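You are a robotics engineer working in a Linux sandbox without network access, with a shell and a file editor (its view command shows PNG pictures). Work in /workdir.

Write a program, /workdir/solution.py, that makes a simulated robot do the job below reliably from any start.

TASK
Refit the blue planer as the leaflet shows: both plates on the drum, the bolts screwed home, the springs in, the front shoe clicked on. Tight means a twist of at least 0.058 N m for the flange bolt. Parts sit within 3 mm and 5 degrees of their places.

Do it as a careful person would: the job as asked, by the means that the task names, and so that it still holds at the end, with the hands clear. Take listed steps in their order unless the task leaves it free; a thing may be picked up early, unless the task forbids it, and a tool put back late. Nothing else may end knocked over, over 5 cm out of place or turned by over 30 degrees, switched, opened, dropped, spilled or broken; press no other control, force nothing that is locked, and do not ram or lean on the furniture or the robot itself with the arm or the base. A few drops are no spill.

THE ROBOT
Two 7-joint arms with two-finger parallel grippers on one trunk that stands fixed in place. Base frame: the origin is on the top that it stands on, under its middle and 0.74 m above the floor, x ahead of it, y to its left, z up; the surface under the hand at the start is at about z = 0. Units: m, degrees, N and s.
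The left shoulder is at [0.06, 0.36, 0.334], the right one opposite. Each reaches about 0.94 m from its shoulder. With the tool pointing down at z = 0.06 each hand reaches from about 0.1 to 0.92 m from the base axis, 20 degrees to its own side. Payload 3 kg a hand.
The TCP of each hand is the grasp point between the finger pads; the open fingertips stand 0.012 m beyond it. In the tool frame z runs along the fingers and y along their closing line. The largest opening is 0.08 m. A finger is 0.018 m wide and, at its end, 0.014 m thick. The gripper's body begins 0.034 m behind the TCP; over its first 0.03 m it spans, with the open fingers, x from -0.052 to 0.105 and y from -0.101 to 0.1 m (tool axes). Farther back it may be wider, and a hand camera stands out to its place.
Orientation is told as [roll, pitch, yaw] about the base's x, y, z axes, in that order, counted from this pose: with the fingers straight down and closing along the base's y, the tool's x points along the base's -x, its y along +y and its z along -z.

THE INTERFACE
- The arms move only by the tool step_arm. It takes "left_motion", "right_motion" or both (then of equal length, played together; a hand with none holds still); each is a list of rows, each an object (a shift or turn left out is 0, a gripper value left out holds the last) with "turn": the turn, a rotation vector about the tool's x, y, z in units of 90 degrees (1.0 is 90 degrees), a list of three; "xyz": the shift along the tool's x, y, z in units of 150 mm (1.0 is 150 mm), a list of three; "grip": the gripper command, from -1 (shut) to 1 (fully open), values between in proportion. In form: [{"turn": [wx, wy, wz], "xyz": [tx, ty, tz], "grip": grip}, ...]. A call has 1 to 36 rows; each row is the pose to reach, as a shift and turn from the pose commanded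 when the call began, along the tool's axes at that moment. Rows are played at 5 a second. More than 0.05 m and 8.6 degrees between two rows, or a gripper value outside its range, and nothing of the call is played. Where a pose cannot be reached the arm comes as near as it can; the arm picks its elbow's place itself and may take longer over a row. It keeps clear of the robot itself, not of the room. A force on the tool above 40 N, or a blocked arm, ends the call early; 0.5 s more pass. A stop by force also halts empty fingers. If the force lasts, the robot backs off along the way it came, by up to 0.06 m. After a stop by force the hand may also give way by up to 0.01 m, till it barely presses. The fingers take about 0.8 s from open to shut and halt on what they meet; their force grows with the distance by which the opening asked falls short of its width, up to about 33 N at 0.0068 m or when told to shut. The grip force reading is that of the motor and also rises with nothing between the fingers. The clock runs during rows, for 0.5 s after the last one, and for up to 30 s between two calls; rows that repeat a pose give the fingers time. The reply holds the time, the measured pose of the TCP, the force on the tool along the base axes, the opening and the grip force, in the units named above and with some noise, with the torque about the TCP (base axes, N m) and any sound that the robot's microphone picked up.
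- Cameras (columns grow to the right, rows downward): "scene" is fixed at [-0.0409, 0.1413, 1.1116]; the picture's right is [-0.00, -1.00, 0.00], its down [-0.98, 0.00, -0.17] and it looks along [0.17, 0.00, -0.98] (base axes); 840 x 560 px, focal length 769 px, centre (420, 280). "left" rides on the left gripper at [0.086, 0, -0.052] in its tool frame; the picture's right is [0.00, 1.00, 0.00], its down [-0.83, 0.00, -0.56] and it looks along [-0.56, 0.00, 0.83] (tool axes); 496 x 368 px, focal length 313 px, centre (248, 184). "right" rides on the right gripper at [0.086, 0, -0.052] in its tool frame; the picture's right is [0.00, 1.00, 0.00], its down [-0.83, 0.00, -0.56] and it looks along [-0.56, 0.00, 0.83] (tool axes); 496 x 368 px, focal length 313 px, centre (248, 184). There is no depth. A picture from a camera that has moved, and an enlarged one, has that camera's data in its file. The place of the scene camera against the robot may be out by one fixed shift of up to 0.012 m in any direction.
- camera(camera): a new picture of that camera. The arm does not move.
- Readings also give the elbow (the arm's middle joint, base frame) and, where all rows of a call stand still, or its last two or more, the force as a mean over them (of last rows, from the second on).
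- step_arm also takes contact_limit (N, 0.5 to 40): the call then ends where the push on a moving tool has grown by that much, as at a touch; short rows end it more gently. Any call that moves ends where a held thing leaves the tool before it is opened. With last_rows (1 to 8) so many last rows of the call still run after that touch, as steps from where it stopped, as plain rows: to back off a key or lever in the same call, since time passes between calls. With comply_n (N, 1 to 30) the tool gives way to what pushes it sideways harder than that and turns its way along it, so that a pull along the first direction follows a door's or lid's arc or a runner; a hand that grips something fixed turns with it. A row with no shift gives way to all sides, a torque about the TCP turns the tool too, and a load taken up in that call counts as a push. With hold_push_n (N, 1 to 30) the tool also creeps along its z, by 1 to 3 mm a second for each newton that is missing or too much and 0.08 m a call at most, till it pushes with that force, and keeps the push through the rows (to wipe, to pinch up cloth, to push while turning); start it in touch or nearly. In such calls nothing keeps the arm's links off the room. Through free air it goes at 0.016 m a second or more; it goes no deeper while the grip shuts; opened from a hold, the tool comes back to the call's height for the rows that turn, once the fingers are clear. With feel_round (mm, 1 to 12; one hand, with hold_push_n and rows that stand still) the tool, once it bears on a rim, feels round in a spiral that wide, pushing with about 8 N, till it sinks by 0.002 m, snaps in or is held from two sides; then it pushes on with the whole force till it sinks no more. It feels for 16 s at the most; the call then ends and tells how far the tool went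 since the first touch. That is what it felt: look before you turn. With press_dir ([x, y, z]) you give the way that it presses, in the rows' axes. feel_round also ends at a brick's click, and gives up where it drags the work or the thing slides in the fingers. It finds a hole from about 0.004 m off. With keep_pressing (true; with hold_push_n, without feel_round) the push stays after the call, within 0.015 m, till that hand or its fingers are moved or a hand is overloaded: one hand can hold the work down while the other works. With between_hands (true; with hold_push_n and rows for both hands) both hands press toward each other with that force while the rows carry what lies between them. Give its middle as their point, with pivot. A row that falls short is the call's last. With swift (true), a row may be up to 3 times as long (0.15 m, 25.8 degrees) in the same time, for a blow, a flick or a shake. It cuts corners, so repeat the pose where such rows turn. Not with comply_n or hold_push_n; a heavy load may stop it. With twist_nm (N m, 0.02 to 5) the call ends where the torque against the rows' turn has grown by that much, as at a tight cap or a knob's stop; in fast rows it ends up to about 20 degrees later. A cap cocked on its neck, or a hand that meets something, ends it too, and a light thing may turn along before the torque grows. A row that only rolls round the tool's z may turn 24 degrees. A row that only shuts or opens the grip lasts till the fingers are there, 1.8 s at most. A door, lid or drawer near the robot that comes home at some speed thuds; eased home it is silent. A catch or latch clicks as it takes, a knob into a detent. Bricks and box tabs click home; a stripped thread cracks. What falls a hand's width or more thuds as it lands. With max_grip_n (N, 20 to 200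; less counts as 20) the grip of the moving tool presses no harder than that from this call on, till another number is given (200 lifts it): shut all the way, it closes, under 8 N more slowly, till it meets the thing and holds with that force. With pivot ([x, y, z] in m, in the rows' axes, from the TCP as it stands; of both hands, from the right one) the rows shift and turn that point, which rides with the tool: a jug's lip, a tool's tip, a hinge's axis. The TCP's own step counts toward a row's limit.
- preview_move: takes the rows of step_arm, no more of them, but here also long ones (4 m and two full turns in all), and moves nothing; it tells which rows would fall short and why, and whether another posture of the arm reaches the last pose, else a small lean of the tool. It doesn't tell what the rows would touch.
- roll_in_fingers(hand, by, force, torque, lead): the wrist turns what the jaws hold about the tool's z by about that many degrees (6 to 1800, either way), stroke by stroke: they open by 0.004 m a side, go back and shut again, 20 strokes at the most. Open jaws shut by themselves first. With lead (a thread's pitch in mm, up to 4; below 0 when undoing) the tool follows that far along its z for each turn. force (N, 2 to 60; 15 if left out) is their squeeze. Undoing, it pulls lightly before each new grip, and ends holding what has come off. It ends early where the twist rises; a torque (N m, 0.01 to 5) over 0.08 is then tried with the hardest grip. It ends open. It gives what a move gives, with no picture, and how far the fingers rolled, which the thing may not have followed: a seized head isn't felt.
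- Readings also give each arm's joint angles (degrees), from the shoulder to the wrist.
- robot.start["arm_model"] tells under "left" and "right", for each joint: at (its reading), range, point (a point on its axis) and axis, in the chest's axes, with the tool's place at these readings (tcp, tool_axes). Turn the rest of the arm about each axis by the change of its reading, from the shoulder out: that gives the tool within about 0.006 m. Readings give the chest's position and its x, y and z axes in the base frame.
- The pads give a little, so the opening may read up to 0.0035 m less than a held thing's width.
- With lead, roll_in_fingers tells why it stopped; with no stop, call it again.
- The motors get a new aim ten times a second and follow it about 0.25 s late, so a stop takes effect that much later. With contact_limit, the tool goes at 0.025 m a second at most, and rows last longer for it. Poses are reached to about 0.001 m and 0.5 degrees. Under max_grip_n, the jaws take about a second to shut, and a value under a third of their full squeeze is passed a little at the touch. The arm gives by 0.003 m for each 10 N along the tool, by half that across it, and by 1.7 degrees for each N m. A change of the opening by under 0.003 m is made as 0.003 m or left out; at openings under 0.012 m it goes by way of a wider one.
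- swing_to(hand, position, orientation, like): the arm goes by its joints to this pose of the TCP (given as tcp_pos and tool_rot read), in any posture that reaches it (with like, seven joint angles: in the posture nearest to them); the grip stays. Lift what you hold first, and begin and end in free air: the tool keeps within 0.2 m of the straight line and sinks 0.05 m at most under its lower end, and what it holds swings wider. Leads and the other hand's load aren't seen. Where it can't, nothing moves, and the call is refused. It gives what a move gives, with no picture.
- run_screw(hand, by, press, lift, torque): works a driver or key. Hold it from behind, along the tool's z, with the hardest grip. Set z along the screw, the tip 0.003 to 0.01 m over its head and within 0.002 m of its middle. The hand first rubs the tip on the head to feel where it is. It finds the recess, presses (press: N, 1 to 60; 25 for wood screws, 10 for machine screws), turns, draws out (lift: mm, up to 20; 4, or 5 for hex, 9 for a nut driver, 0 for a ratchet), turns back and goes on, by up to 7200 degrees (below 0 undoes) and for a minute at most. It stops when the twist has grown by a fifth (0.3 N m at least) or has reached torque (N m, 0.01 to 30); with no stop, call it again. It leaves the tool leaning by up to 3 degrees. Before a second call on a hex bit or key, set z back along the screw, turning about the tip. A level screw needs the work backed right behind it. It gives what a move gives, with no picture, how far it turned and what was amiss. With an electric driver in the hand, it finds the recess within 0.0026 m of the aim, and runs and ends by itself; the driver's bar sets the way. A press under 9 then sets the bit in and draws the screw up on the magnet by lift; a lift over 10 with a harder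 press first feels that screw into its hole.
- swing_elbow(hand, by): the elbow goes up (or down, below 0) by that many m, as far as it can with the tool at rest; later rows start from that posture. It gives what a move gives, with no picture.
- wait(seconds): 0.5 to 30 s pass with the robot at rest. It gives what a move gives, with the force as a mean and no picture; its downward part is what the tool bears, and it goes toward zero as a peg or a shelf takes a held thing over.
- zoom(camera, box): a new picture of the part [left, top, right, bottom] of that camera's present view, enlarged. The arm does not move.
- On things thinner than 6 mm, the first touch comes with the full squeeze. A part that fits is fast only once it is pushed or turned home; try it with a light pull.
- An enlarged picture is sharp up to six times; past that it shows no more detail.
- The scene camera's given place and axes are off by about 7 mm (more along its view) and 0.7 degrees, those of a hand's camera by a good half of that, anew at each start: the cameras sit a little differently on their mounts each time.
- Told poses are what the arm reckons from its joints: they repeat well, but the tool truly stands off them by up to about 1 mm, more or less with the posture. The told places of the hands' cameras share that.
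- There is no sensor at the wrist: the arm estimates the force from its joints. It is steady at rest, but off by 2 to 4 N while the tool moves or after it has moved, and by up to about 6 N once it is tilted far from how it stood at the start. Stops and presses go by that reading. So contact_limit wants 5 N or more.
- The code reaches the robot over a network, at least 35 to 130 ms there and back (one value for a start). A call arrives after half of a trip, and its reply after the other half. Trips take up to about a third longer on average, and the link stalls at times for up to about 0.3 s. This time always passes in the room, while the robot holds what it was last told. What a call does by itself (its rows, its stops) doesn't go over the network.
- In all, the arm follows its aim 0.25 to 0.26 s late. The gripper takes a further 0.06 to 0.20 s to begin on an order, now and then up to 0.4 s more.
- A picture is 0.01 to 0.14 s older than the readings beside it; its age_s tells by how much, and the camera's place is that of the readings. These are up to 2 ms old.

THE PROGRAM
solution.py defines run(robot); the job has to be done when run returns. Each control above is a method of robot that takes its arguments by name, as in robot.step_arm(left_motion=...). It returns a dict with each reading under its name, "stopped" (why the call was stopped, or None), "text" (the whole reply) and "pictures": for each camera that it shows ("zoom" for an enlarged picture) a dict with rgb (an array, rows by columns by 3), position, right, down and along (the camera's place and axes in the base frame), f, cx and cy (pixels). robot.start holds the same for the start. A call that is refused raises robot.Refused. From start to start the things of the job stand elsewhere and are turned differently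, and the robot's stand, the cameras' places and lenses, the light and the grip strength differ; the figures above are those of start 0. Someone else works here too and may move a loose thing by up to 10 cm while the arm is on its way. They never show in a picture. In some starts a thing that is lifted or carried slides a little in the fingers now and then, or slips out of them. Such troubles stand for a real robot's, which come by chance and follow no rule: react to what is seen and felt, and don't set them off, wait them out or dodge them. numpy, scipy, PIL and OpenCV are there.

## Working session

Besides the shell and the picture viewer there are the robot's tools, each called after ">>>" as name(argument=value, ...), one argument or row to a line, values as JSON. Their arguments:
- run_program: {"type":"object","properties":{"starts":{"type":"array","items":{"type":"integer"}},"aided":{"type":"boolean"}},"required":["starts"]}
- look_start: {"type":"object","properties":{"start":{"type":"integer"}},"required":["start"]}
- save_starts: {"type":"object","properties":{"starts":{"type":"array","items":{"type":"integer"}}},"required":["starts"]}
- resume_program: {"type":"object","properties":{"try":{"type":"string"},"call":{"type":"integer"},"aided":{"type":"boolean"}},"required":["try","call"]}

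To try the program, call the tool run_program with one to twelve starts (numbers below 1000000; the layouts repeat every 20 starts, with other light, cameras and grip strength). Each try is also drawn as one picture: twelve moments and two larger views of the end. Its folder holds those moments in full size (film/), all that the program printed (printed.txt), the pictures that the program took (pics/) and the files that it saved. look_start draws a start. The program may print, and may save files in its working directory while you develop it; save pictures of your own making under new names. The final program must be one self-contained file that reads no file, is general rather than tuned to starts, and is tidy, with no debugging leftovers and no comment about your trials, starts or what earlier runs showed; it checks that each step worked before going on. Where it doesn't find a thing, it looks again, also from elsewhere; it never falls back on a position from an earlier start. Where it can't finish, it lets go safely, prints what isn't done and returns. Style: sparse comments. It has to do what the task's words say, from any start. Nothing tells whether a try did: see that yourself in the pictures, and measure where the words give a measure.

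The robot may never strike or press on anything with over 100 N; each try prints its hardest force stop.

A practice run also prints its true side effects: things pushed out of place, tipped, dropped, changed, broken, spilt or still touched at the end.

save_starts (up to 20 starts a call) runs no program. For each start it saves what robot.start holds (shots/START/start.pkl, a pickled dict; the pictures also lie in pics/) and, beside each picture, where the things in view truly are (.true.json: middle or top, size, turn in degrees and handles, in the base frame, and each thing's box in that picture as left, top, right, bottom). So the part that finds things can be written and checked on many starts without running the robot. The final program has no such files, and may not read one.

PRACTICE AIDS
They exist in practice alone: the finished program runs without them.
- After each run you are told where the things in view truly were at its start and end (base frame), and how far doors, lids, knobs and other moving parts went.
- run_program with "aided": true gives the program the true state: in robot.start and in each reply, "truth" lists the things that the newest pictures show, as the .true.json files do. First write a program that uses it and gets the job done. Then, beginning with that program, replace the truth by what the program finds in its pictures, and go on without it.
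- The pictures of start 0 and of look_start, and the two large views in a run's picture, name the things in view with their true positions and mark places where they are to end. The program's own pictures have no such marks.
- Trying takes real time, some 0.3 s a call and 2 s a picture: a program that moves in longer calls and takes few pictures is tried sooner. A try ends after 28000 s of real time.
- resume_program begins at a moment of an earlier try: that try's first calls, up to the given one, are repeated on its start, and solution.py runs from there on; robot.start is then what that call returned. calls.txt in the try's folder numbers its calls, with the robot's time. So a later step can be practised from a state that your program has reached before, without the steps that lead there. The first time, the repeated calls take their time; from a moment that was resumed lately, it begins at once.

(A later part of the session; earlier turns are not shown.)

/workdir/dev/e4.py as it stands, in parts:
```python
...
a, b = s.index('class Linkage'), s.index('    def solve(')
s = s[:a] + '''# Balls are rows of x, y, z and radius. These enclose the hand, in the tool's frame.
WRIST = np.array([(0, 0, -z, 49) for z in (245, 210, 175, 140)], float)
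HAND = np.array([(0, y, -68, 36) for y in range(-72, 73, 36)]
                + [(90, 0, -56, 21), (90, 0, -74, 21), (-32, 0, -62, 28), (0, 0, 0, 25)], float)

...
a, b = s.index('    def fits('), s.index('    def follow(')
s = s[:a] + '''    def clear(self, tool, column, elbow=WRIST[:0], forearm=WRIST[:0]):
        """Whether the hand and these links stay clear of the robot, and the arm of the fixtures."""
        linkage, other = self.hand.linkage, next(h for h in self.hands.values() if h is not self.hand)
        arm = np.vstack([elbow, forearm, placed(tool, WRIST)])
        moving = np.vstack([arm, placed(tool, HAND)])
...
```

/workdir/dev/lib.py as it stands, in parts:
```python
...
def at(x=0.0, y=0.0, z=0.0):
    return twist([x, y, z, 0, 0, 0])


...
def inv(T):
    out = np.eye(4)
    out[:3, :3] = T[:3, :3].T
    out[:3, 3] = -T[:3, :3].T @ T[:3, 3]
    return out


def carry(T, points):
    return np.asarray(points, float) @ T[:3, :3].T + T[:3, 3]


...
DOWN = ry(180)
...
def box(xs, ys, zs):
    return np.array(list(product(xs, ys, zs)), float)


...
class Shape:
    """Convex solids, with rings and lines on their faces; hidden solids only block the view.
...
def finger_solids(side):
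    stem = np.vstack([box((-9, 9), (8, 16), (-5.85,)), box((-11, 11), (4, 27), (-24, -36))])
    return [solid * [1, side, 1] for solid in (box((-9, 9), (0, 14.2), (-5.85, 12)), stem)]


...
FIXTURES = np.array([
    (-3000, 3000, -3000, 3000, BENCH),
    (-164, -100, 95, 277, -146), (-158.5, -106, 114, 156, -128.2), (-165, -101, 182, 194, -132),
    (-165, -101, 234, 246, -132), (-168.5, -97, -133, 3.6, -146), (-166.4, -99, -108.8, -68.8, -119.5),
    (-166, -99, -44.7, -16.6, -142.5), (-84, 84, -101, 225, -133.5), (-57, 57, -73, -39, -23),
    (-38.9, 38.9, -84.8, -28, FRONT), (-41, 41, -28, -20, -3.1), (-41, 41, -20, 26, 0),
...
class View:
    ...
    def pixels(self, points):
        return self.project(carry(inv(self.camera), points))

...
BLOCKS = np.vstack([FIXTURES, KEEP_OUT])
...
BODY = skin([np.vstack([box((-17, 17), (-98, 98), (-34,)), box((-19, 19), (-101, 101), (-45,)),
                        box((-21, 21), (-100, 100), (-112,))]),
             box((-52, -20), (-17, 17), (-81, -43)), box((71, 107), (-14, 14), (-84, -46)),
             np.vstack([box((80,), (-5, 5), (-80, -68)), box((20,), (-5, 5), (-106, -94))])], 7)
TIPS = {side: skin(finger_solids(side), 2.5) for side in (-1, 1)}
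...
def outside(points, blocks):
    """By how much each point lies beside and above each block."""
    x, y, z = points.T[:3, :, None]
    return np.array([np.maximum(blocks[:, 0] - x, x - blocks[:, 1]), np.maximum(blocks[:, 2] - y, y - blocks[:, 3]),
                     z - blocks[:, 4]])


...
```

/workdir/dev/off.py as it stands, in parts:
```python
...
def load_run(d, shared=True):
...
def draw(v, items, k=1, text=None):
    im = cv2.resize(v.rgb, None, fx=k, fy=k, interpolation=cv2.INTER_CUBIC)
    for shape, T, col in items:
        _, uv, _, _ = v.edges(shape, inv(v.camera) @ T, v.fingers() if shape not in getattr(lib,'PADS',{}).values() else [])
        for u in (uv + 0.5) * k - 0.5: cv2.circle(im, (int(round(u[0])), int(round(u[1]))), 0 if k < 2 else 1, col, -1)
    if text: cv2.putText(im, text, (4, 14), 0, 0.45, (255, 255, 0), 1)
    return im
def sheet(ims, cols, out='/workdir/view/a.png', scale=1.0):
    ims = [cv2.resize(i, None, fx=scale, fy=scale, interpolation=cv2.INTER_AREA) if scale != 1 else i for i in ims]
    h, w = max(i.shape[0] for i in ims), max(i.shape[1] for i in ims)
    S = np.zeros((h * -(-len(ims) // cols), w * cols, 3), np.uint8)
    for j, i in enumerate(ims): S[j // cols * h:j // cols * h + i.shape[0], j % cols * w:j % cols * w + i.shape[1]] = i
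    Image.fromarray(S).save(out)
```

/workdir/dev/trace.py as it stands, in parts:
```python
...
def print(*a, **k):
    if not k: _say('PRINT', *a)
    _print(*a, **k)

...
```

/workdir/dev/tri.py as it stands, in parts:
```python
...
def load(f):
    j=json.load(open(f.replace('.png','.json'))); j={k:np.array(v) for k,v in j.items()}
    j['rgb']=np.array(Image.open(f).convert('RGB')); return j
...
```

```bash
cd /workdir; cat src/08_search.py
```

```text
# ---------------------------------------------------------------- finding the parts

def floors(point, within=0.0):
    """The heights of all that stands under a point."""
    return FIXTURES[outside(point[None], FIXTURES)[:2, 0].max(0) < within, 4]


def settled(kind, T, views):
    """A part that is about upright is taken as upright. The floor sets the height of a spring and a lying bolt."""
    thing = Thing(kind, T, views)
    upright = thing.tilt < (8 if kind is SPRING else 2.5)
    if upright:
        thing.pose = aligned(T @ at(*kind.middle), 2, UP) @ at(*-kind.middle)
    if thing.lying or upright and kind is SPRING:
        way = UP if upright else thing.middle - views[0].camera[:3, 3]
        rises = floors(thing.middle) - thing.corners[:, 2].min()
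        thing.pose = at(*way / way[2] * min(rises[(rises > -4.5) & (rises < 2)], default=0)) @ thing.pose
    return thing


def identify(kinds, views, spot, guess, others, bar):
    """The part that the views show best, if any. A first guess that leaves doubt is tried in all turns."""
    def best():
        # Seen from its end, a spring passes for a bolt more easily than a bolt for a spring.
        return max(found, key=lambda f: f[2] * (1.35 if f[0] is SPRING and f[2] > bar else 1))

    def doubt(kind, T, worth):
        return worth < (1.7 if kind is SPRING else 1.2) or Thing(kind, T).tilt > (8 if kind is SPRING else 3)

    found = []
    for kind in kinds:
        found.append((kind, *best_of(kind, views, *guess(kind), others)))
        if kind is SPRING and not doubt(*found[-1]):
            break
    doubtful = sorted(found, key=lambda f: -f[2])[:2] if doubt(*best()) else []
    for centred, (kind, T, _) in product((0, 1), doubtful):
        found.append((kind, *tumbled(kind, at(*centred * (spot - carry(T, kind.middle))) @ T, views, others)))
        if best()[2] > 1.2:
            break
    kind, T, worth = best()
    return settled(kind, T, views) if worth > bar else None


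class Scout(Cell):
    """Keeps a list of the parts seen, and of the places not yet searched."""

    def __init__(self, robot):
        super().__init__(robot)
        self.unseen, self.lost_at, self.searches = None, None, 0

    def forget(self):
        self.things, self.unseen = [thing for thing in self.things if thing.seated], None

    def note(self, thing):
        if thing and all(np.linalg.norm(thing.middle - t.middle) > 8 for t in self.things):
            self.things.append(thing)
            return True
        return False

    def besides(self, thing):
        return [other for other in self.things if other is not thing.real]

    def others(self, but=None):
        return [(STATION, np.eye(4), -1)] + [(t.kind.shape, t.pose, 0) for t in self.things if t is not but]

    def on_bench(self, points):
        blocks = np.vstack([FIXTURES[FIXTURES[:, 4] > -100], KEEP_OUT])
        feet = [(*hand.linkage.points[1, :2], 135) for hand in self.hands.values()] + [(15, 0, 60)]
        local = carry(inv(self.hand.linkage.base), points)
        return ((outside(points, blocks)[:2].max(0).min(1) > 0)
                & np.all([np.hypot(local[:, 0] - x, local[:, 1] - y) > r for x, y, r in feet], axis=0))

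    def pair(self, spot, margin):
        """Two views from well apart, the second slanting if it can; other ones after a search that came to nothing."""
        def sights():
            return [view.camera[:3, 3] - spot for view in views]

        views = [self.view(spot, margin)]
        with suppress(NoWay):
            for _ in range(1 + self.searches % 3):
                views.append(self.view(spot, margin, unlike=[UP, *sights()]))
        return views[-2:] if len(views) > 1 else views + [self.view(spot, margin, unlike=sights())]

    def examine(self, eye, spot, length):
        """The part that a patch of this length, seen from the eye, turns out to be."""
        def guess(kind):
            steps = span(max(4 + 2 * kind.grain, length / 2 - kind.radius / 2 - 20 * (length > 40)), kind.grain)
            shifts = box(steps, steps, span(14, kind.grain))
            return [at(*spot) @ R for R in kind.rests], shifts + shifts[:, 2:] * (ray - UP)

        ray, low = (spot - eye) / (spot - eye)[2], floors(spot, 6)
        spot = spot + ray * (max(low[low < -115].max() + 2, -138) - spot[2])
        kinds, bar = ((SPRING, BOLT), 0.85) if length < 40 else ((SETTING, CLAMP, SHOE), 1.0)
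        return identify(kinds, self.pair(spot, min(length, 100) / 2 + 11), spot, guess, self.others(), bar)

    def scan(self, spot, follow=True):
        """Look at the bench round a spot and examine every patch that no known part explains."""
        view = self.view(spot, 90, 320)
        uv = view.pixels(self.unseen)
        self.unseen = self.unseen[~(view.inside(uv, 30) & view.sample(uncovered(view, 8), uv))]
        mask = unlike_wood(view)
        for _ in range(10):
            for thing in self.things:
                mask &= ~cover(view, thing.corners, 3)
            found = [f for f in patches(view, mask) if f[1] < 150 and self.on_bench(f[0][None])[0]]
            if not found:
                return
            middle, length, outline = found[0]
            known = len(self.things)
            with suppress(NoWay):
                if view.inside(outline, 1).all():
                    self.note(self.examine(view.camera[:3, 3], middle, length))
                elif follow:
                    self.scan(middle, False)
            if len(self.things) == known:
                mask &= cv2.fillConvexPoly(np.ones(mask.shape, np.uint8), outline, 0) > 0

    def scan_planer(self, kind, spot):
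        """Look for a part that has fallen on the planer round a spot."""
        def guess(_):
            shifts = box(span(40, kind.grain), span(30, kind.grain), (0, 3, 6) if spot[2] < SOLE else (0,))
            return [at(*spot - UP * carry(R, kind.shape.corners)[:, 2].min()) @ R for R in kind.rests], shifts

        self.note(identify([kind], self.pair(spot, 25 + kind.radius), spot, guess, self.others(), 1.2))

    def seek(self, kind):
        """The loose parts of a kind, searched for outward from their tray or from where one was lost."""
        if self.unseen is None:
            spots = box(range(-313, 300, 30), range(-325, 500, 30), (-140,))
            self.unseen = np.vstack([spots[self.on_bench(spots)], PLANER_SPOTS])
        start, self.lost_at = kind.tray if self.lost_at is None else self.lost_at, None
        while True:
            loose = [thing for thing in self.things if thing.kind is kind and not thing.seated]
            if loose:
                return loose
            if not len(self.unseen):
                self.searches += 1
                raise NoWay(f'no {kind.name} was found')
            nearest = np.linalg.norm(self.unseen - start, axis=1).argmin()
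            spot, self.unseen = self.unseen[nearest], np.delete(self.unseen, nearest, 0)
            with suppress(NoWay):
                self.scan(spot) if spot[2] < -100 else self.scan_planer(kind, spot)

    def look_again(self, thing):
        """Make sure that the part has not moved and sharpen its pose, if it shows from where the hand is."""
        kind = thing.kind
        view = self.hand.look(thing.corners, 6)
        seen = inv(view.camera) @ thing.pose
        shown = view.edges(kind.shape, seen, blockers_in(view, self.others(thing)))[0]
        if len(shown) < 0.3 * len(kind.shape.outline(seen)):
            return
        T, worth = polish(kind, thing.pose, [view], self.others(thing))
        if worth < 0.75 or gap(T, thing.pose)[0] > 2.5 + kind.grain:
            raise Trouble(f'the {kind.name} is no longer where it was')
        T, _ = polish(kind, thing.pose, [view, *thing.views], self.others(thing))
        thing.pose = settled(kind, T, [view]).pose

    def inspect(self, kind, seat):
        """The part that lies on or near this seat, if there is one."""
        def guess(_):
            steps = span(3 * kind.grain, kind.grain)
            turns = {BOLT: range(0, 60, 10), SPRING: range(0, 360, 60)}.get(kind, (0, 4, -4))
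            return [seat @ rz(a) for a in turns], box(steps, steps, span(5, kind.grain) + 3)

        views = self.pair(carry(seat, kind.middle / 2), min(kind.radius, 40) + 6)
        return identify([kind], views, seat[:3, 3], guess, self.others(), 1.2)

    def register(self, hidden):
        """Take out what the arm's reckoning is off by in this posture."""
        view = self.hand.look(box((-42, 42), (-70, 50), (0,)))
        others = [(thing.kind.shape, thing.pose, 0.7) for thing in [*self.things, hidden]]
        T, worth = fit(PLANER, np.eye(4), [view], [0.3, 0.3, 0.1, 1e-3, 1e-3, 1e-3], (1.2, 0.7, 0.4), others)
        if worth > 0.3 and np.linalg.norm(T[:3, 3]) < 1.5:
            self.hand.rebase(T)
```

```bash
cd /workdir; cat src/07_room.py; cat src/02_models.py
```

```text
# ---------------------------------------------------------------- moving about

# Left to the leaflets, the wall and the work at the next place.
KEEP_OUT = np.array([(100, 500, 30, 700, -50), (145, 500, 30, 700, 115), (145, 500, -900, -250, 115),
                     (320, 900, -900, 700, 500), (-190, 145, -900, -322, -85)])
BLOCKS = np.vstack([FIXTURES, KEEP_OUT])
# The mast between the arms and its foot, in the base frame.
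MAST = np.array([(-0.16 * z, 0, z, 20) for z in range(110, 900, 30)], float)
MAST_FOOT = np.array([(-130, 73, -27, 27, 106), (-54, 54, -54, 54, 55)], float)
BODY = skin([np.vstack([box((-17, 17), (-98, 98), (-34,)), box((-19, 19), (-101, 101), (-45,)),
                        box((-21, 21), (-100, 100), (-112,))]),
             box((-52, -20), (-17, 17), (-81, -43)), box((71, 107), (-14, 14), (-84, -46)),
             np.vstack([box((80,), (-5, 5), (-80, -68)), box((20,), (-5, 5), (-106, -94))])], 7)
TIPS = {side: skin(finger_solids(side), 2.5) for side in (-1, 1)}
HIGH, SWING_HEIGHT = 75, 200
PARKING = np.array([(0, -20, 0, 125, 0, 75, 0), (-70, -20, 0, 125, 0, 75, 0), (-155, 0, 0, 125, 0, 55, 0)], float)
WAYS = sorted(product(range(-150, 181, 30), (34.25, 17, 0, 50, -15)),
              key=lambda way: abs(way[1] - 34.25) + 0.15 * abs(way[0]) + 0.3 * abs(way[1]))


def outside(points, blocks):
    """By how much each point lies beside and above each block."""
    x, y, z = points.T[:3, :, None]
    return np.array([np.maximum(blocks[:, 0] - x, x - blocks[:, 1]), np.maximum(blocks[:, 2] - y, y - blocks[:, 3]),
                     z - blocks[:, 4]])


def apart(a, b):
    return (np.linalg.norm(a[:, None, :3] - b[:, :3], axis=2) - a[:, 3:] - b[:, 3]).min()


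def over(balls, blocks):
    return (np.linalg.norm(outside(balls, blocks).clip(0), axis=0) - balls[:, 3:]).min()


def has_room(tool, opening, need, things=()):
    """Whether the hand stays this clear; its body counts as 4 mm larger, a height under its fingers threefold."""
    fingers = np.vstack([TIPS[s] + [0, s * opening / 2, 0] for s in (-1, 1)])
    for stride, (points, extra, weight) in product((13, 1), ((BODY, 4, 1), (fingers, 0, 3))):
        points = carry(tool, points[::stride])
        low, high = points.min(0) - 14, points.max(0) + 14
        near = BLOCKS[(BLOCKS[:, [0, 2]] < high[:2]).all(1) & (BLOCKS[:, [1, 3, 4]] > low).all(1)]
        if (outside(points, near) * [[[1]], [[1]], [[weight]]]).max(0).min(initial=99) < need + extra:
            return False
        for thing in things if stride == 1 else ():
            close = points[np.linalg.norm(points - thing.pose[:3, 3], axis=1) < thing.kind.radius + 14]
            if thing.kind.shape.distance(carry(inv(thing.pose), close)).min(initial=99) < need + extra:
                return False
    return True


class Cell:
    """Both arms, of which one works while the other stands turned away."""

    def __init__(self, robot):
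        self.robot, self.things = robot, []
        self.hands = {side: Hand(robot, side) for side in ('left', 'right')}
        self.hand, self.parked = self.hands['right'], set()

    def clear(self, tool, column, elbow=WRIST[:0], forearm=WRIST[:0]):
        """Whether the hand and these links stay clear of the robot, and the arm of the fixtures."""
        linkage, other = self.hand.linkage, next(h for h in self.hands.values() if h is not self.hand)
        arm = np.vstack([elbow, forearm, placed(tool, WRIST)])
        moving = np.vstack([arm, placed(tool, HAND)])
        local = placed(inv(linkage.base), moving)
        if (over(arm, BLOCKS) < 5 or apart(local, MAST) < -4 or apart(moving[len(elbow):], column) < 30
                or apart(local, other.linkage.at_rest(*other.q)) < 24):
            return False
        return over(local, MAST_FOOT) > 5 or over(np.vstack([local[:len(arm)], local[-1]]), MAST_FOOT) > 5 and (
            outside(carry(inv(linkage.base) @ tool, BODY), MAST_FOOT).max(0).min() > 6)

    def fits(self, q, slack=5):
        if q is None or self.hand.linkage.slack(q) < slack:
            return False
        *balls, tool = self.hand.linkage.balls(q)
        return self.clear(tool, *balls)

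    def follow(self, q, start, vias):
        """The posture in which a straight move through the vias would end, or None."""
        for T in polyline(start, vias, 60, 20):
            q = self.hand.linkage.solve(T, q)
            if not self.fits(q):
                return None
        return q

    def postures(self, goal, then=()):
        """Postures high over the goal from which the arm gets down to it and on through further poses."""
        column = self.hand.linkage.balls(self.hand.q)[0][:4]
        for q in self.hand.linkage.postures(goal) if all(self.clear(T, column) for T in (goal, *then[-1:])) else ():
            if self.fits(q, 10) and self.follow(q, goal, then) is not None:
                q = self.follow(q, goal, [raised(goal, SWING_HEIGHT)])
                if q is not None:
                    yield q

    def can_reach(self, goal, then=()):
        return next(self.postures(goal, then), None) is not None

    def travel(self, goal, then=(), opening=None, hanging=0.0):
        """Up, across and down to the goal, in a posture that also serves for the poses to follow."""
        hand = self.hand
        for height in (max(HIGH, SOLE + 15 + hanging), SWING_HEIGHT):
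            vias = [raised(hand.aim, height), raised(goal, height), goal]
            free = all(has_room(T, 80, 9) for T in polyline(vias[0], vias[1:2], 40, 15))
            if free and self.follow(hand.q, hand.aim, [*vias, *then]) is not None and hand.reaches([*vias, *then]):
                return hand.move(*vias, opening=opening)
        high = raised(goal, SWING_HEIGHT)
        if all(hand.has_posture(T) for T in (goal, high)):
            hand.move(raised(hand.aim, SWING_HEIGHT))
            for q in self.postures(goal, then):
                if (hand.swings(q) or hand.swings(PARKING[0], q)) and hand.reaches([high, goal, *then]):
                    return hand.move(high, goal, opening=opening)
        raise NoWay(f'the {hand.side} arm finds no way there')

    def use(self, side):
        """Turn the other arm away and bring this one out."""
        for hand in sorted(self.hands.values(), key=lambda h: h.side == side):
            if hand.side != side and hand.side not in self.parked:
                if hand is self.hand:
                    hand.move(raised(hand.aim, SWING_HEIGHT))
                for q in PARKING:
                    hand.swing(q)
                self.parked.add(hand.side)
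            elif hand.side == side and side in self.parked:
                for q in PARKING[1::-1]:
                    hand.swing(q)
                self.parked.remove(side)
        self.hand = self.hands[side]

    def view(self, target, margin, distance=180, unlike=(), ways=WAYS):
        """A picture of the target from the first yaw and pitch that is free and unlike these directions."""
        for extra, (yaw, pitch) in product((0, 100), ways):
            goal = facing(target, distance + extra, yaw, pitch)
            eye = (goal @ MOUNT)[:3, 3]
            if (all(angle(eye - target, direction) > 27 for direction in unlike)
                    and outside(np.linspace(target, eye, 30)[4:], FIXTURES).max(0).min() > 2
                    and has_room(goal, 80, 9, self.things) and self.can_reach(goal)):
                with suppress(NoWay):
                    self.travel(goal)
                    return self.hand.look(target, margin)
        raise NoWay('there is no way to look there')

    def bring_out(self, side):
        """Make this arm the working one, with its camera set right against the planer."""
        self.use(side)
        hand = self.hand
        if hand.calibrated:
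            return
        hand.grip(80)
        hand.rebase(hand.linkage.base)
        known = [h for h in self.hands.values() if h.calibrated]
        hand.rebase(inv(known[0].linkage.base) if known else self.seek_planer())
        for attempt in range(3):
            self.travel(facing(np.array([-60, 60 * attempt, 0]), 380, 0))
            hand.mount = mount_from_fingers(hand.look())
            fingers = [hand.look(carry(hand.tool @ at(y=40 * s), PADS[s].points), 3) for s in (-1, 1)]
            aside = -80 * hand.linkage.side
            views = [self.view(np.array([0, -15, 0]), 62, 180 + 20 * attempt, ways=ways) for ways in (
                [(0, 34), (aside, 34)], [(0, 0), (aside / 2, 0)], [(aside, 10), (-aside, 10)])]
            planer, worth = calibrate(hand, np.eye(4), fingers, views)
            if worth > 0.4:
                hand.rebase(planer)
                hand.calibrated = True
                return
        raise NoWay(f'the {side} camera could not be set right')

    def seek_planer(self):
        hand = self.hand
        for x, y in ((300, 30), (380, -120), (380, 180), (520, 30)):
            q = next(hand.linkage.postures(facing(np.array([x, y, 0]), 550, 0)), None)
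            if q is not None:
                hand.swing(q)
                view = hand.look()
                hand.mount = mount_from_fingers(view)
                planer, worth = find_planer(view)
                if worth > 0.45:
                    return planer
        raise NoWay('the planer was not found')
# ---------------------------------------------------------------- what the things look like

BENCH = -152.0
HOLES = (-27.0, 0.0, 27.0)
POCKETS = ((-22.0, -56.0), (22.0, -56.0))
FRONT, SOLE = -4.7, 13.3

PLANER = Shape(
    [box((-38.9, 38.9), (-84.8, -28.0), (-16, FRONT)), box((-12.2, 12.2), (-27.8, -21.7), (-12, -3.1)),
     box((-40.5, 40.5), (25.9, 191.7), (5.7, SOLE))],
    [(x, 0, 0, 2.65, 1) for x in HOLES] + [(x, y, FRONT, 7.9, 1) for x, y in POCKETS]
    + [(x, y, SOLE, 6.0, 1) for x in (-22.5, 22.5) for y in (46.1, 161.3)],
    [box((-40, 40), (-20, 20), (-30, 0)), box((-50, -41), (-27, 130), (-60, 4)),
     box((41, 50), (-27, 40), (-60, 4))], step=2.5)


def finger_solids(side):
    stem = np.vstack([box((-9, 9), (8, 16), (-5.85,)), box((-11, 11), (4, 27), (-24, -36))])
    return [solid * [1, side, 1] for solid in (box((-9, 9), (0, 14.2), (-5.85, 12)), stem)]


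PAD_LINES = np.array([((8.8, 0.5, -5.85), (8.8, 8.5, -5.85)), ((-8.8, 0.5, -5.85), (-8.8, 7, -5.85)),
                      ((8.8, 9.5, -4.5), (8.8, 9.5, 6.5)), ((8.8, 14.45, -4.5), (8.8, 14.4, 6.5)),
                      ((7.5, 1, 10.32), (7.5, 12, 10.32)), ((8, 0, -5.85), (3, 0, -5.85)),
                      ((-8, 0, -5.85), (-3, 0, -5.85))])
FINGERS = {s: Shape([], hidden=finger_solids(s)) for s in (-1, 1)}
PADS = {s: Shape([], lines=[(a, b, (1, 0, 0)) for a, b in PAD_LINES * [1, s, 1]], step=0.5) for s in (-1, 1)}
MOUNT = at(86.4, 0, -52.1) @ ry(-34.25) @ rz(90)


# What stands round the drum: x from, to, y from, to, and the top.
FIXTURES = np.array([
    (-3000, 3000, -3000, 3000, BENCH),
    (-164, -100, 95, 277, -146), (-158.5, -106, 114, 156, -128.2), (-165, -101, 182, 194, -132),
    (-165, -101, 234, 246, -132), (-168.5, -97, -133, 3.6, -146), (-166.4, -99, -108.8, -68.8, -119.5),
    (-166, -99, -44.7, -16.6, -142.5), (-84, 84, -101, 225, -133.5), (-57, 57, -73, -39, -23),
    (-38.9, 38.9, -84.8, -28, FRONT), (-41, 41, -28, -20, -3.1), (-41, 41, -20, 26, 0),
    (-40.5, 40.5, 25.9, 191.7, SOLE), (-66.5, -50, -22.5, 116, -3), (-51, -41, -31, 131, 4),
    (41, 51, -23, 42, 4), (41, 75, 42, 125, 4),
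    (-25, 25, 190, 228, -10), (25, 78, 125, 222, -99)])
PLANER_SPOTS = np.array([(0, -56, FRONT), (0, 0, 0), (0, 55, SOLE), (0, 110, SOLE), (0, 165, SOLE)])
STATION = Shape([], hidden=[box(b[:2], b[2:4], (b[4] - 30, b[4])) for b in FIXTURES[1:]])


class Kind:
    """A sort of part. Its origin is the middle of its top; it is gripped across y, depth mm deep."""

    def __init__(self, name, shape, symmetry, height, width, depth, grain, least, rests, tray):
        self.name, self.shape, self.symmetry, self.height, self.width = name, shape, symmetry, height, width
        self.depth, self.grain, self.least, self.tray = depth, grain, least, np.array([-133, tray, -140])
        self.middle, self.round = np.array([0, 0, -height / 2]), symmetry < 90
        self.radius = np.linalg.norm(shape.corners, axis=1).max()
        self.skin = np.vstack([shape.points, shape.corners]) if self.round else skin(shape.solids, grain)
        self.rests = [R @ at(*-self.middle) for R in rests]


def turned(R, stop, step):
    return [rz(a) @ R for a in np.arange(0, stop, step)]


def plate(name, width, height):
    holes = [(x, 0, 3.46) for x in HOLES] + [(x, 7, 2.25) for x in (-13.5, 13.5)]
    shape = Shape([box((-39.55, 39.55), (-width / 2, width / 2), (-height, 0))], [(x, y, 0, r, 1) for x, y, r in holes])
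    return Kind(name, shape, 360, height, width, height + 2, 2.5, 0.7, turned(np.eye(4), 360, 5), 185)


def bolt():
    recess = lathe([(3.4, 0)], sides=6)
    shape = Shape([lathe([(5.03, 0), (5.82, -0.62), (5.82, -5.8)], sides=6), lathe([(7, -6.15), (7, -7.03)], sides=20),
                   lathe([(2.95, -7.03), (2.95, -17.6)], sides=16)],
                  lines=[(a, b, UP) for a, b in zip(recess, np.roll(recess, 1, 0))], step=0.7)
    rests = turned(np.eye(4), 60, 10) + turned(ry(180), 60, 15) + [
        T for tilt in (67, 102) for spin in (0, 30) for T in turned(ry(tilt) @ rz(spin), 360, 12)]
    return Kind('bolt', shape, 60, 17.6, 10, 4.7, 1.3, 0.52, rests, 185)


def spring():
    a = np.radians(np.arange(61) * 30)
    wire = np.c_[6.1 * np.cos(a), -6.1 * np.sin(a), -0.9 - 3.04 * a / 2 / np.pi]
    rods = [np.vstack([carry(aligned(at(*p), 2, b - a), lathe([(0.9, 0)], sides=6)) for p in (a, b)])
            for a, b in zip(wire, wire[1:])]
    shape = Shape([], hidden=rods, lines=[(a, b, UP, -UP) for a, b in zip(wire, wire[1:])], step=1.1, wire=0.9)
    rests = turned(np.eye(4), 360, 60) + turned(ry(90), 180, 9)
    return Kind('spring', shape, 15, 17, 14, 7, 1.0, 0.36, rests, -55)


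def shoe():
    shape = Shape([box((-40.45, 40.45), (-29, 29), (-8.3, 0))]
                  + [lathe([(4, -8.3), (4, -29.3), (1.8, -33)], x, sides=12) for x in (-22, 22)],
                  lines=[((x, -29, 0), (x, 29, 0), UP) for x in (-2.2, 2.2)], step=2)
    rests = [T for R in (np.eye(4), rx(180)) for T in turned(R, 180, 7.5)]
    rests += [T for R in (rx(46), ry(56), rx(90), ry(90)) for T in turned(R, 360, 7.5)]
    return Kind('front shoe', shape, 180, 33, 58, 6, 4.0, 0.61, rests, -55)


SETTING, CLAMP = plate('setting plate', 24.1, 2.3), plate('clamp plate', 27.1, 3.5)
PLATES = SETTING, CLAMP
BOLT, SPRING, SHOE = bolt(), spring(), shoe()
STACK = SETTING.height + CLAMP.height
BOLT_HOME, BOLT_TRAVEL = STACK + 7.03, 4.9
SEATS = ([(SETTING, at(z=SETTING.height)), (CLAMP, at(z=STACK))] + [(BOLT, at(x, 0, BOLT_HOME)) for x in (-27, 27, 0)]
         + [(SPRING, at(x, y, 3.5)) for x, y in POCKETS] + [(SHOE, at(0, -56, 13.5))])


class Thing:
    """A part at a pose; one that is only thought of names the real one."""

    def __init__(self, kind, pose, views=(), real=None):
        self.kind, self.pose, self.views, self.real, self.seated = kind, pose, list(views), real or self, False

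    @property
    def middle(self):
        return carry(self.pose, self.kind.middle)

    @property
    def corners(self):
        return carry(self.pose, self.kind.shape.corners)

    @property
    def tilt(self):
        return angle(self.pose[:3, 2], UP)

    @property
    def lying(self):
        return self.kind.round and self.tilt > 40
```

```bash
cd /workdir/dev; cat fake.py | head -40; cat > t31.py <<'E'
from lib import *
import pickle
np.set_printoptions(precision=1, suppress=True, linewidth=160)
V = pickle.load(open('../runs/055_start20/views.pkl','rb'))
for i,v in enumerate(V):
    if 'look_again' in v['tag']: print(i, v['tag'], v['tool'][:3,3], v['q'])
T = np.eye(4); T[:3,:3]=Rotation.from_rotvec([32.3,11.7,-137.2],degrees=True).as_matrix(); T[:3,3]=[-187.3,173.25,-132.7]
T = T@inv(DOWN)
print(T)
P = carry(T, BODY)
o = outside(P, BLOCKS).max(0)
for k in np.argsort(o.min(0))[:4]: print(BLOCKS[k], o[:,k].min(), P[o[:,k].argmin()], BODY[o[:,k].argmin()])
F = carry(T, np.vstack([TIPS[s] + [0, s * 21 / 2, 0] for s in (-1, 1)]))
o = outside(F, BLOCKS).max(0)
for k in np.argsort(o.min(0))[:3]: print(BLOCKS[k], o[:,k].min(), F[o[:,k].argmin()])
E
python3 t31.py; cat ../src/04_kinematics.py
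```

```text
from off import *
LAY={0:(144,200),1:(244,200),2:(194,250),3:(244,350),4:(194,250),5:(194,250),6:(244,200),7:(244,200),8:(244,250),9:(244,100),10:(194,200),11:(244,150),12:(194,150),13:(244,300),14:(144,150),15:(244,250),16:(244,100),17:(144,200),18:(244,300),19:(244,100)}
class FR:
    Refused=RuntimeError
    def __init__(s,n): s.start=pickle.load(open(f'/workdir/shots/{n}/start.pkl','rb'))
def cell_for(n, side, xy=None, cls=None):
    c=(cls or Cell)(FR(n)); x0,y0=xy or LAY[n]
    for h in c.hands.values():
        h.rebase(at(x0+133,y0-240,152)); h.q=PARKING[2 if h.side!=side else 0]; h.aim=h.tool=h.linkage.frames(h.q)[2]
    c.hand=c.hands[side]
    return c
def why(c,q):
    linkage=c.hand.linkage
    column, arm, hand = linkage.balls(q)
    other = next(h for h in c.hands.values() if h is not c.hand)
    others = np.vstack(other.linkage.balls(other.q))
    moving = np.vstack([arm, hand]); local = np.c_[carry(inv(linkage.base), moving[:, :3]), moving[:, 3]]
    free = np.linalg.norm(outside(arm, np.vstack([FIXTURES, KEEP_OUT])).clip(0), axis=0) - arm[:, 3:]
    return dict(q=q.round(),slack=round(linkage.slack(q)),free=round(free.min()),others=round(apart(moving,others)),post=round(apart(local,MAST)),foot=round(over(local,MAST_FOOT)),own=round(apart(moving[7:],column)))
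18 _tr_look<look_again<g<pick [-132.   240.2  -87.6] [100.9  33.7 -23.8 116.5  47.4  46.9  42.5]
23 _tr_look<look_again<g<pick [-132.4  187.9  -90. ] [ 95.4  24.3 -13.1 133.2  13.1  24.   71.4]
28 _tr_look<look_again<g<pick [-115.4  144.6  -81.7] [100.8  19.6 -20.2 141.1  18.   21.4  55.6]
42 _tr_look<look_again<g<pick [-130.2  120.9  -81. ] [ 80.   15.3  -0.9 146.6   0.3  18.1  78.8]
50 _tr_look<look_again<g<pick [-187.3  172.3 -103.4] [ 93.6  24.1  -9.2 136.  -85.   15.  -51.5]
55 _tr_look<look_again<g<pick [-187.8  173.6 -103.5] [ 94.   24.1  -9.4 135.9 -84.8  15.2 -51.4]
60 _tr_look<look_again<g<pick [-191.2  170.  -104.7] [  60.9   25.7   22.   137.2  -31.2   20.3 -109.8]
66 _tr_look<look_again<g<pick [ 159.9 -110.3 -103.7] [ 14.1  24.3  14.4 132.6  -9.4  47.4   5.6]
70 _tr_look<look_again<g<pick [  0.6 131.3  71. ] [ -1.3   1.9  65.6 135.2  -2.   44.1  50. ]
91 _tr_look<look_again<g<pick [-115.8  -33.2  -90.7] [106.9  19.8 -26.  142.7  -2.4  26.4  97.8]
96 _tr_look<look_again<g<drag [-125.9  -50.1  -86. ] [ 52.1  19.1  22.9 143.6 -21.7  20.1  94.2]
100 _tr_look<look_again<g<drag [-147.9  -49.9  -92.3] [ 54.   20.   23.  144.1 -25.   19.   99.7]
105 _tr_look<look_again<g<pick [-174.2  -60.   -96.5] [ 59.9  21.1  21.  142.4 -22.9  19.6  83.4]
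139 _tr_look<look_again<g<pick [  24.7 -239.6 -103.4] [ 65.5  42.9   5.  104.9  42.8  17.2 -78.2]
143 _tr_look<look_again<g<pick [  2.5 125.2  67.5] [ 57.4 -24.5  -6.5 162.2  -4.3  42.2  56.1]
149 _tr_look<look_again<g<drag [-138.9 -145.   -62.3] [ 70.5  24.2  10.8 126.6  -9.1  30.1  -1.9]
153 _tr_look<look_again<g<rock [-132.9 -195.4  -61.4] [  54.7   34.9   22.4  111.7   25.7   43.6 -119.2]
157 _tr_look<look_again<g<pick [-136.1 -163.4  -79. ] [ 67.9  29.8  10.7 120.   25.9  35.7  62.1]
[[   0.7    0.6    0.3 -187.3]
 [   0.6   -0.8    0.3  173.2]
 [   0.4   -0.    -0.9 -132.7]
 [   0.     0.     0.     1. ]]
[-158.5 -106.   114.   156.  -128.2] 19.528752763284572 [-166.4   98.9 -108.7] [-17.3  70.6 -35.5]
[-165. -101.  182.  194. -132.] 28.90792450530114 [-192.7  153.1 -103.2] [ -2.1  12.  -34. ]
[-3000.  3000. -3000.  3000.  -152.] 34.56019171791942 [-227.   118.2 -117.4] [-52.  17. -43.]
[-164. -100.   95.  277. -146.] 36.076994494125216 [-148.1   78.4 -109.9] [-17.  98. -34.]
[-164. -100.   95.  277. -146.] 3.119943979541233 [-166.5  158.4 -142.9]
[-3000.  3000. -3000.  3000.  -152.] 4.529210182091987 [-173.6  152.5 -147.5]
[-158.5 -106.   114.   156.  -128.2] 4.969714249422907 [-163.5  160.9 -133.6]


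# ---------------------------------------------------------------- arm model

# Balls are rows of x, y, z and radius. These enclose the hand, in the tool's frame.
WRIST = np.array([(0, 0, -z, 49) for z in (245, 210, 175, 140)], float)
HAND = np.array([(0, y, -68, 36) for y in range(-72, 73, 36)]
                + [(90, 0, -56, 21), (90, 0, -74, 21), (-32, 0, -62, 28), (0, 0, 0, 25)], float)


def placed(T, balls):
    return np.column_stack([carry(T, balls[:, :3]), balls[:, 3]])


class Linkage:
    """Kinematics of one arm, and balls that enclose its links; base is the base frame's pose."""

    def __init__(self, start, side):
        model = start['arm_model'][side]
        chest = pose(start['chest axes'], start['chest position'])
        self.side, self.base = 1 if side == 'left' else -1, np.eye(4)
        self.zero, self.range = np.array(model['at'], float), np.array(model['range'], float)
        p = self.points = carry(chest, np.array(model['point']) * 1000)
        a = self.axes = unit(np.array(model['axis']) @ chest[:3, :3].T)
        self.tool = chest @ pose(model['tool_axes'], model['tcp'])
        self.screws = np.zeros((7, 4, 4))
        self.screws[:, :3, :3], self.screws[:, :3, 3] = np.cross(np.eye(3), a[:, None]), np.cross(p, a)
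        foot, upper, fore = p[1] * [1, 1, 0], unit(p[2] - p[1]), a[4] * -self.side
        rows = [(0, foot + [x, 0, z], r) for x, z, r in ((0, 20, 78), (-70, 40, 92), (0, 100, 66), (0, 170, 60))]
        rows += [(1, foot + 245 * UP - 40 * a[1], 62), (1, p[1] + 68 * a[1], 64), (1, p[1] - 68 * a[1], 64)]
        rows += [(2, p[1] + t * upper + s * a[1], r) for t, s, r in ((80, 40, 62), (160, 0, 60), (230, 0, 60))]
        rows += [(3, p[3] + s * a[3], 62) for s in (50, -50)]
        rows += [(5, p[4] - t * fore - s * a[5], r) for t, s, r in (
            (320, 0, 62), (260, 0, 60), (200, 10, 58), (145, 55, 48), (95, 78, 44), (45, 84, 46), (0, 82, 52),
            (0, 40, 52), (0, 0, 52))]
        rows += [(7, carry(self.tool, [39, 39 * self.side, -122]), 30)]
        self.owners, self.centres, self.radii = map(np.array, zip(*rows))

    def links(self, q):
        """How the base and each link are displaced from where they were at the start."""
        turns = np.radians(q - self.zero)[:, None, None]
        steps = np.eye(4) + np.sin(turns) * self.screws + (1 - np.cos(turns)) * self.screws @ self.screws
        return np.array(list(accumulate([self.base, *steps], np.matmul)))

    def frames(self, q):
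        links = self.links(q)
        points, axes = ((links[:7, :3, :3] @ v[..., None])[..., 0] for v in (self.points, self.axes))
        return points + links[:7, :3, 3], axes, links[7] @ self.tool

    def solve(self, goal, q, rounds=40):
        """Joint angles near q that reach the goal, or None."""
        q = np.array(q, float)
        for _ in range(rounds):
            points, axes, T = self.frames(q)
            error = np.r_[(goal[:3, 3] - T[:3, 3]) / 400, cv2.Rodrigues(goal[:3, :3] @ T[:3, :3].T)[0].ravel()]
            size = np.linalg.norm(error)
            if size < 2e-3:
                return q
            J = np.vstack([np.cross(axes, T[:3, 3] - points).T / 400, axes.T])
            q += np.degrees(J.T @ np.linalg.solve(J @ J.T + 1e-3 * np.eye(6), error * min(1, 0.4 / size)))
            q = q.clip(self.range[:, 0], self.range[:, 1])
        return None

    def postures(self, goal):
        """Postures with the elbow up or swung a little that reach the goal."""
        wrist = carry(inv(self.base) @ goal, [0, 0, -207]) - self.points[1]
        for swing in (0, 25, -25, 55, -55):
            q = np.array([-self.side * heading(wrist) - swing, 10, swing, 125, 0, 50, 0])
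            _, axes, T = self.frames(q)
            roll = untwist(inv(T) @ aligned(goal, 2, T[:3, 2]))[5] * (axes[6] @ T[:3, 2])
            middle = self.range[6].mean()
            q[6] = np.clip((roll - middle + 180) % 360 - 180 + middle, *self.range[6])
            q = self.solve(goal, q)
            if q is not None:
                yield q

    def slack(self, q):
        """The way left to the nearest joint limit; the elbow's bend is the same in every posture and needs less."""
        return (np.minimum(q - self.range[:, 0], self.range[:, 1] - q) + [0, 0, 0, 7, 0, 0, 0]).min()

    def balls(self, q):
        """Balls for the column with the upper arm, the elbow and the forearm, and the tool's pose."""
        links = self.links(q)
        centres = (links[self.owners, :3, :3] @ self.centres[..., None])[..., 0] + links[self.owners, :3, 3]
        return *np.split(np.column_stack([centres, self.radii]), (10, 17)), links[7] @ self.tool

    @lru_cache(4)
    def at_rest(self, *q):
        """All the balls, in the base frame."""
        *balls, tool = self.balls(np.array(q))
        return placed(inv(self.base), np.vstack([*balls, placed(tool, WRIST), placed(tool, HAND)]))
```

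```bash
cd /workdir/dev; cat pv.py off.py | head -70; python3 - <<'E'
import pickle
V = pickle.load(open('../runs/055_start20/views.pkl','rb'))
for i,v in enumerate(V[:62]): print(i, v['tag'][9:50], v['tool'][:3,3].round())
E
```

```text
# pv.py cols scale RUN:tagpattern:index[,index] ... : montage of recorded views
from off import *
import re
ims=[]
for a in sys.argv[3:]:
    d,pat,idx=a.split(':'); vs=[v for v in load_run('/workdir/runs/'+d,shared=False) if re.search(pat,v.tag)]
    for i in (map(int,idx.split(',')) if idx else range(len(vs))): ims.append(draw(vs[i],[],1,'%s %d'%(d[4:],i)))
sheet(ims,int(sys.argv[1]),scale=float(sys.argv[2]))
import sys; sys.path.insert(0,'/workdir/dev')
from lib import *
import lib, pickle, glob, json, time, os
from PIL import Image, ImageDraw
np.set_printoptions(precision=2, suppress=True, linewidth=160)
class FakeHand:
    def __init__(s, side): s.side, s.mount, s.told_mount = side, MOUNT, MOUNT
def load_run(d, shared=True):
    meta = pickle.load(open(d + '/views.pkl', 'rb'))
    fs = [f for f in sorted(glob.glob(d + '/pics/*.png'), key=lambda f: int(os.path.basename(f).split('_')[0])) if not os.path.basename(f).startswith('000_') and 'scene' not in f]
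    hands = {s: FakeHand(s) for s in ('left', 'right')}
    out = []
    for m, f in zip(meta, fs):
        pic = json.load(open(f[:-4] + '.json')); pic['rgb'] = np.array(Image.open(f).convert('RGB'))
        h = hands[m['side']] if shared else FakeHand(m['side'])
        h.mount, h.told_mount, h.planer, h.base = m['mount'], m.get('told_mount', MOUNT), m.get('planer'), m.get('base')
        v = View(pic, h, m.get('told', m['tool'] @ MOUNT), m['opening']); v.tag, v.file, v.meta, v.note = m['tag'], f, m, m.get('note')
        out.append(v)
    return out
def draw(v, items, k=1, text=None):
    im = cv2.resize(v.rgb, None, fx=k, fy=k, interpolation=cv2.INTER_CUBIC)
    for shape, T, col in items:
        _, uv, _, _ = v.edges(shape, inv(v.camera) @ T, v.fingers() if shape not in getattr(lib,'PADS',{}).values() else [])
        for u in (uv + 0.5) * k - 0.5: cv2.circle(im, (int(round(u[0])), int(round(u[1]))), 0 if k < 2 else 1, col, -1)
    if text: cv2.putText(im, text, (4, 14), 0, 0.45, (255, 255, 0), 1)
    return im
def sheet(ims, cols, out='/workdir/view/a.png', scale=1.0):
    ims = [cv2.resize(i, None, fx=scale, fy=scale, interpolation=cv2.INTER_AREA) if scale != 1 else i for i in ims]
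    h, w = max(i.shape[0] for i in ims), max(i.shape[1] for i in ims)
    S = np.zeros((h * -(-len(ims) // cols), w * cols, 3), np.uint8)
    for j, i in enumerate(ims): S[j // cols * h:j // cols * h + i.shape[0], j % cols * w:j % cols * w + i.shape[1]] = i
    Image.fromarray(S).save(out)
0 seek_planer<bring_out<g [342.  29. 458.]
1 bring_out<g<fit_part [-18.   1. 289.]
2 bring_out<g<fit_part [-18.   1. 289.]
3 bring_out<g<fit_part [-18.   1. 289.]
4 view<bring_out<g [ 42. -15.  89.]
5 view<bring_out<g [-15. -15.  96.]
6 view<bring_out<g [  1. -13.  97.]
7 view<scan<g [-91. 185.  88.]
8 view<pair<examine [-169.  167.  -42.]
9 view<pair<examine [-148.  189.  -33.]
10 view<pair<examine [-118.  241.  -34.]
11 view<pair<examine [-118.  241.  -33.]
12 view<pair<examine [-143.  174.  -49.]
13 view<pair<examine [-197.  166.  -42.]
14 view<pair<examine [-130.  146.  -29.]
15 view<pair<examine [-151.   84.   53.]
16 view<pair<examine [-166.  142.  -38.]
17 view<pair<examine [-145.  122.  -30.]
18 look_again<g<pick [-132.  240.  -88.]
19 in_hand<g<align [ 2. -4. 47.]
20 register<insert<g [ 2. -4. 47.]
21 view<pair<inspect [42. -0. 90.]
22 view<pair<inspect [-14.   0.  98.]
23 look_again<g<pick [-132.  188.  -90.]
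24 in_hand<g<align [ 1. -4. 48.]
25 register<insert<g [ 1. -4. 48.]
26 view<pair<inspect [42. -0. 93.]
27 view<pair<inspect [-15.   0. 101.]
28 look_again<g<pick [-115.  145.  -82.]
29 in_hand<g<align [-27.  -0.  58.]
30 register<insert<g [-27.   0.  58.]
31 view<pair<inspect [15. -1. 97.]
32 view<pair<inspect [-42.   1. 106.]
33 view<pair<inspect [15.  0. 97.]
34 view<pair<inspect [-42.   0. 105.]
35 view<pair<inspect [15.  0. 97.]
36 view<pair<inspect [-42.  -0. 105.]
37 view<scan<g [-91. 185.  88.]
38 view<pair<examine [-145.  175.  -50.]
39 view<pair<examine [-193.  161.  -41.]
40 view<pair<examine [-167.  143.  -39.]
41 view<pair<examine [-145.  121.  -29.]
42 look_again<g<pick [-130.  121.  -81.]
43 in_hand<g<align [27.  1. 57.]
44 register<insert<g [27.  1. 57.]
45 view<pair<inspect [69. -0. 97.]
46 view<pair<inspect [ 13.  -0. 105.]
47 view<pair<inspect [69.  0. 98.]
48 view<pair<inspect [ 12.  -0. 104.]
49 view<scan<g [ 132. -110.   78.]
50 look_again<g<pick [-187.  172. -103.]
51 view<scan<g [-91. 185.  88.]
52 view<pair<examine [-143.  174.  -49.]
53 view<pair<examine [-193.  161.  -42.]
54 view<scan<g [ 132. -110.   79.]
55 look_again<g<pick [-188.  174. -104.]
56 view<scan<g [-91. 185.  89.]
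57 view<pair<examine [-143.  175.  -50.]
58 view<pair<examine [-194.  162.  -42.]
59 view<scan<g [ 133. -110.   78.]
60 look_again<g<pick [-191.  170. -105.]
61 in_hand<g<align [ 159. -107. -104.]
```

```bash
cd /workdir/dev; cat > t32.py <<'E'
from off import *
V = load_run('../runs/055_start20', shared=False)
S = Shape([box(b[:2], b[2:4], (-152, b[4])) for b in FIXTURES[1:5]])
T = np.eye(4); T[:3,:3]=Rotation.from_rotvec([32.3,11.7,-137.2],degrees=True).as_matrix(); T[:3,3]=[-187.3,173.25,-132.7]
T = T@inv(DOWN)
F = [Shape(finger_solids(s)) for s in (-1,1)]
ims=[]
for i in (37,38,39,50):
    ims.append(draw(V[i], [(S,np.eye(4),(255,0,0))]+[(F[k],T@at(y=s*10.5),(0,255,0)) for k,s in enumerate((-1,1))], 2 , str(i)))
sheet(ims,2,scale=0.7)
E
python3 t32.py
```

```text
(no output)
```

View /workdir/view/a.png

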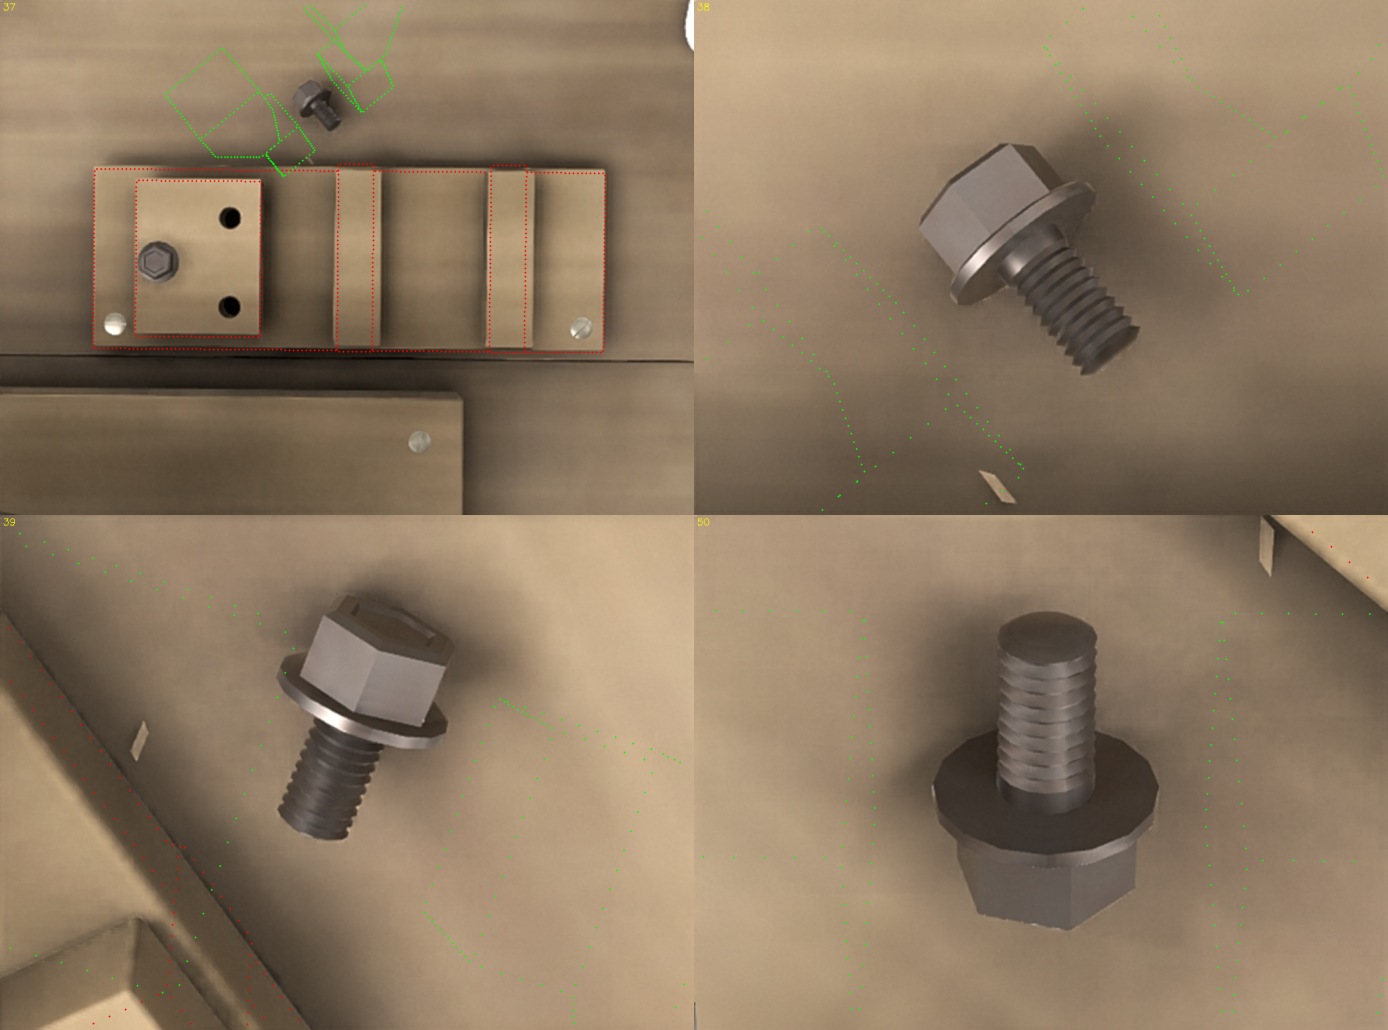

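```bash
cd /workdir/dev; cat > t32.py <<'E'
from off import *
V = load_run('../runs/055_start20', shared=False)
def line(im, v, a, b, col, k=2):
    p = (v.pixels(np.linspace(a,b,200))+0.5)*k-0.5
    for u in p: cv2.circle(im,(int(round(u[0])),int(round(u[1]))),1,col,-1)
ims=[]
for i in (39,50,13,14,16,17):
    v=V[i]; im=draw(v,[],2,str(i))
    for z,col in ((-152,(0,0,255)),(-146,(255,0,0)),(-143,(0,255,0))):
        line(im,v,(-164,95,z),(-164,277,z),col); line(im,v,(-100,95,z),(-100,277,z),col); line(im,v,(-164,95,z),(-100,95,z),col)
    ims.append(im)
sheet(ims,3,scale=0.55)
E
python3 t32.py
```

```text
(no output)
```

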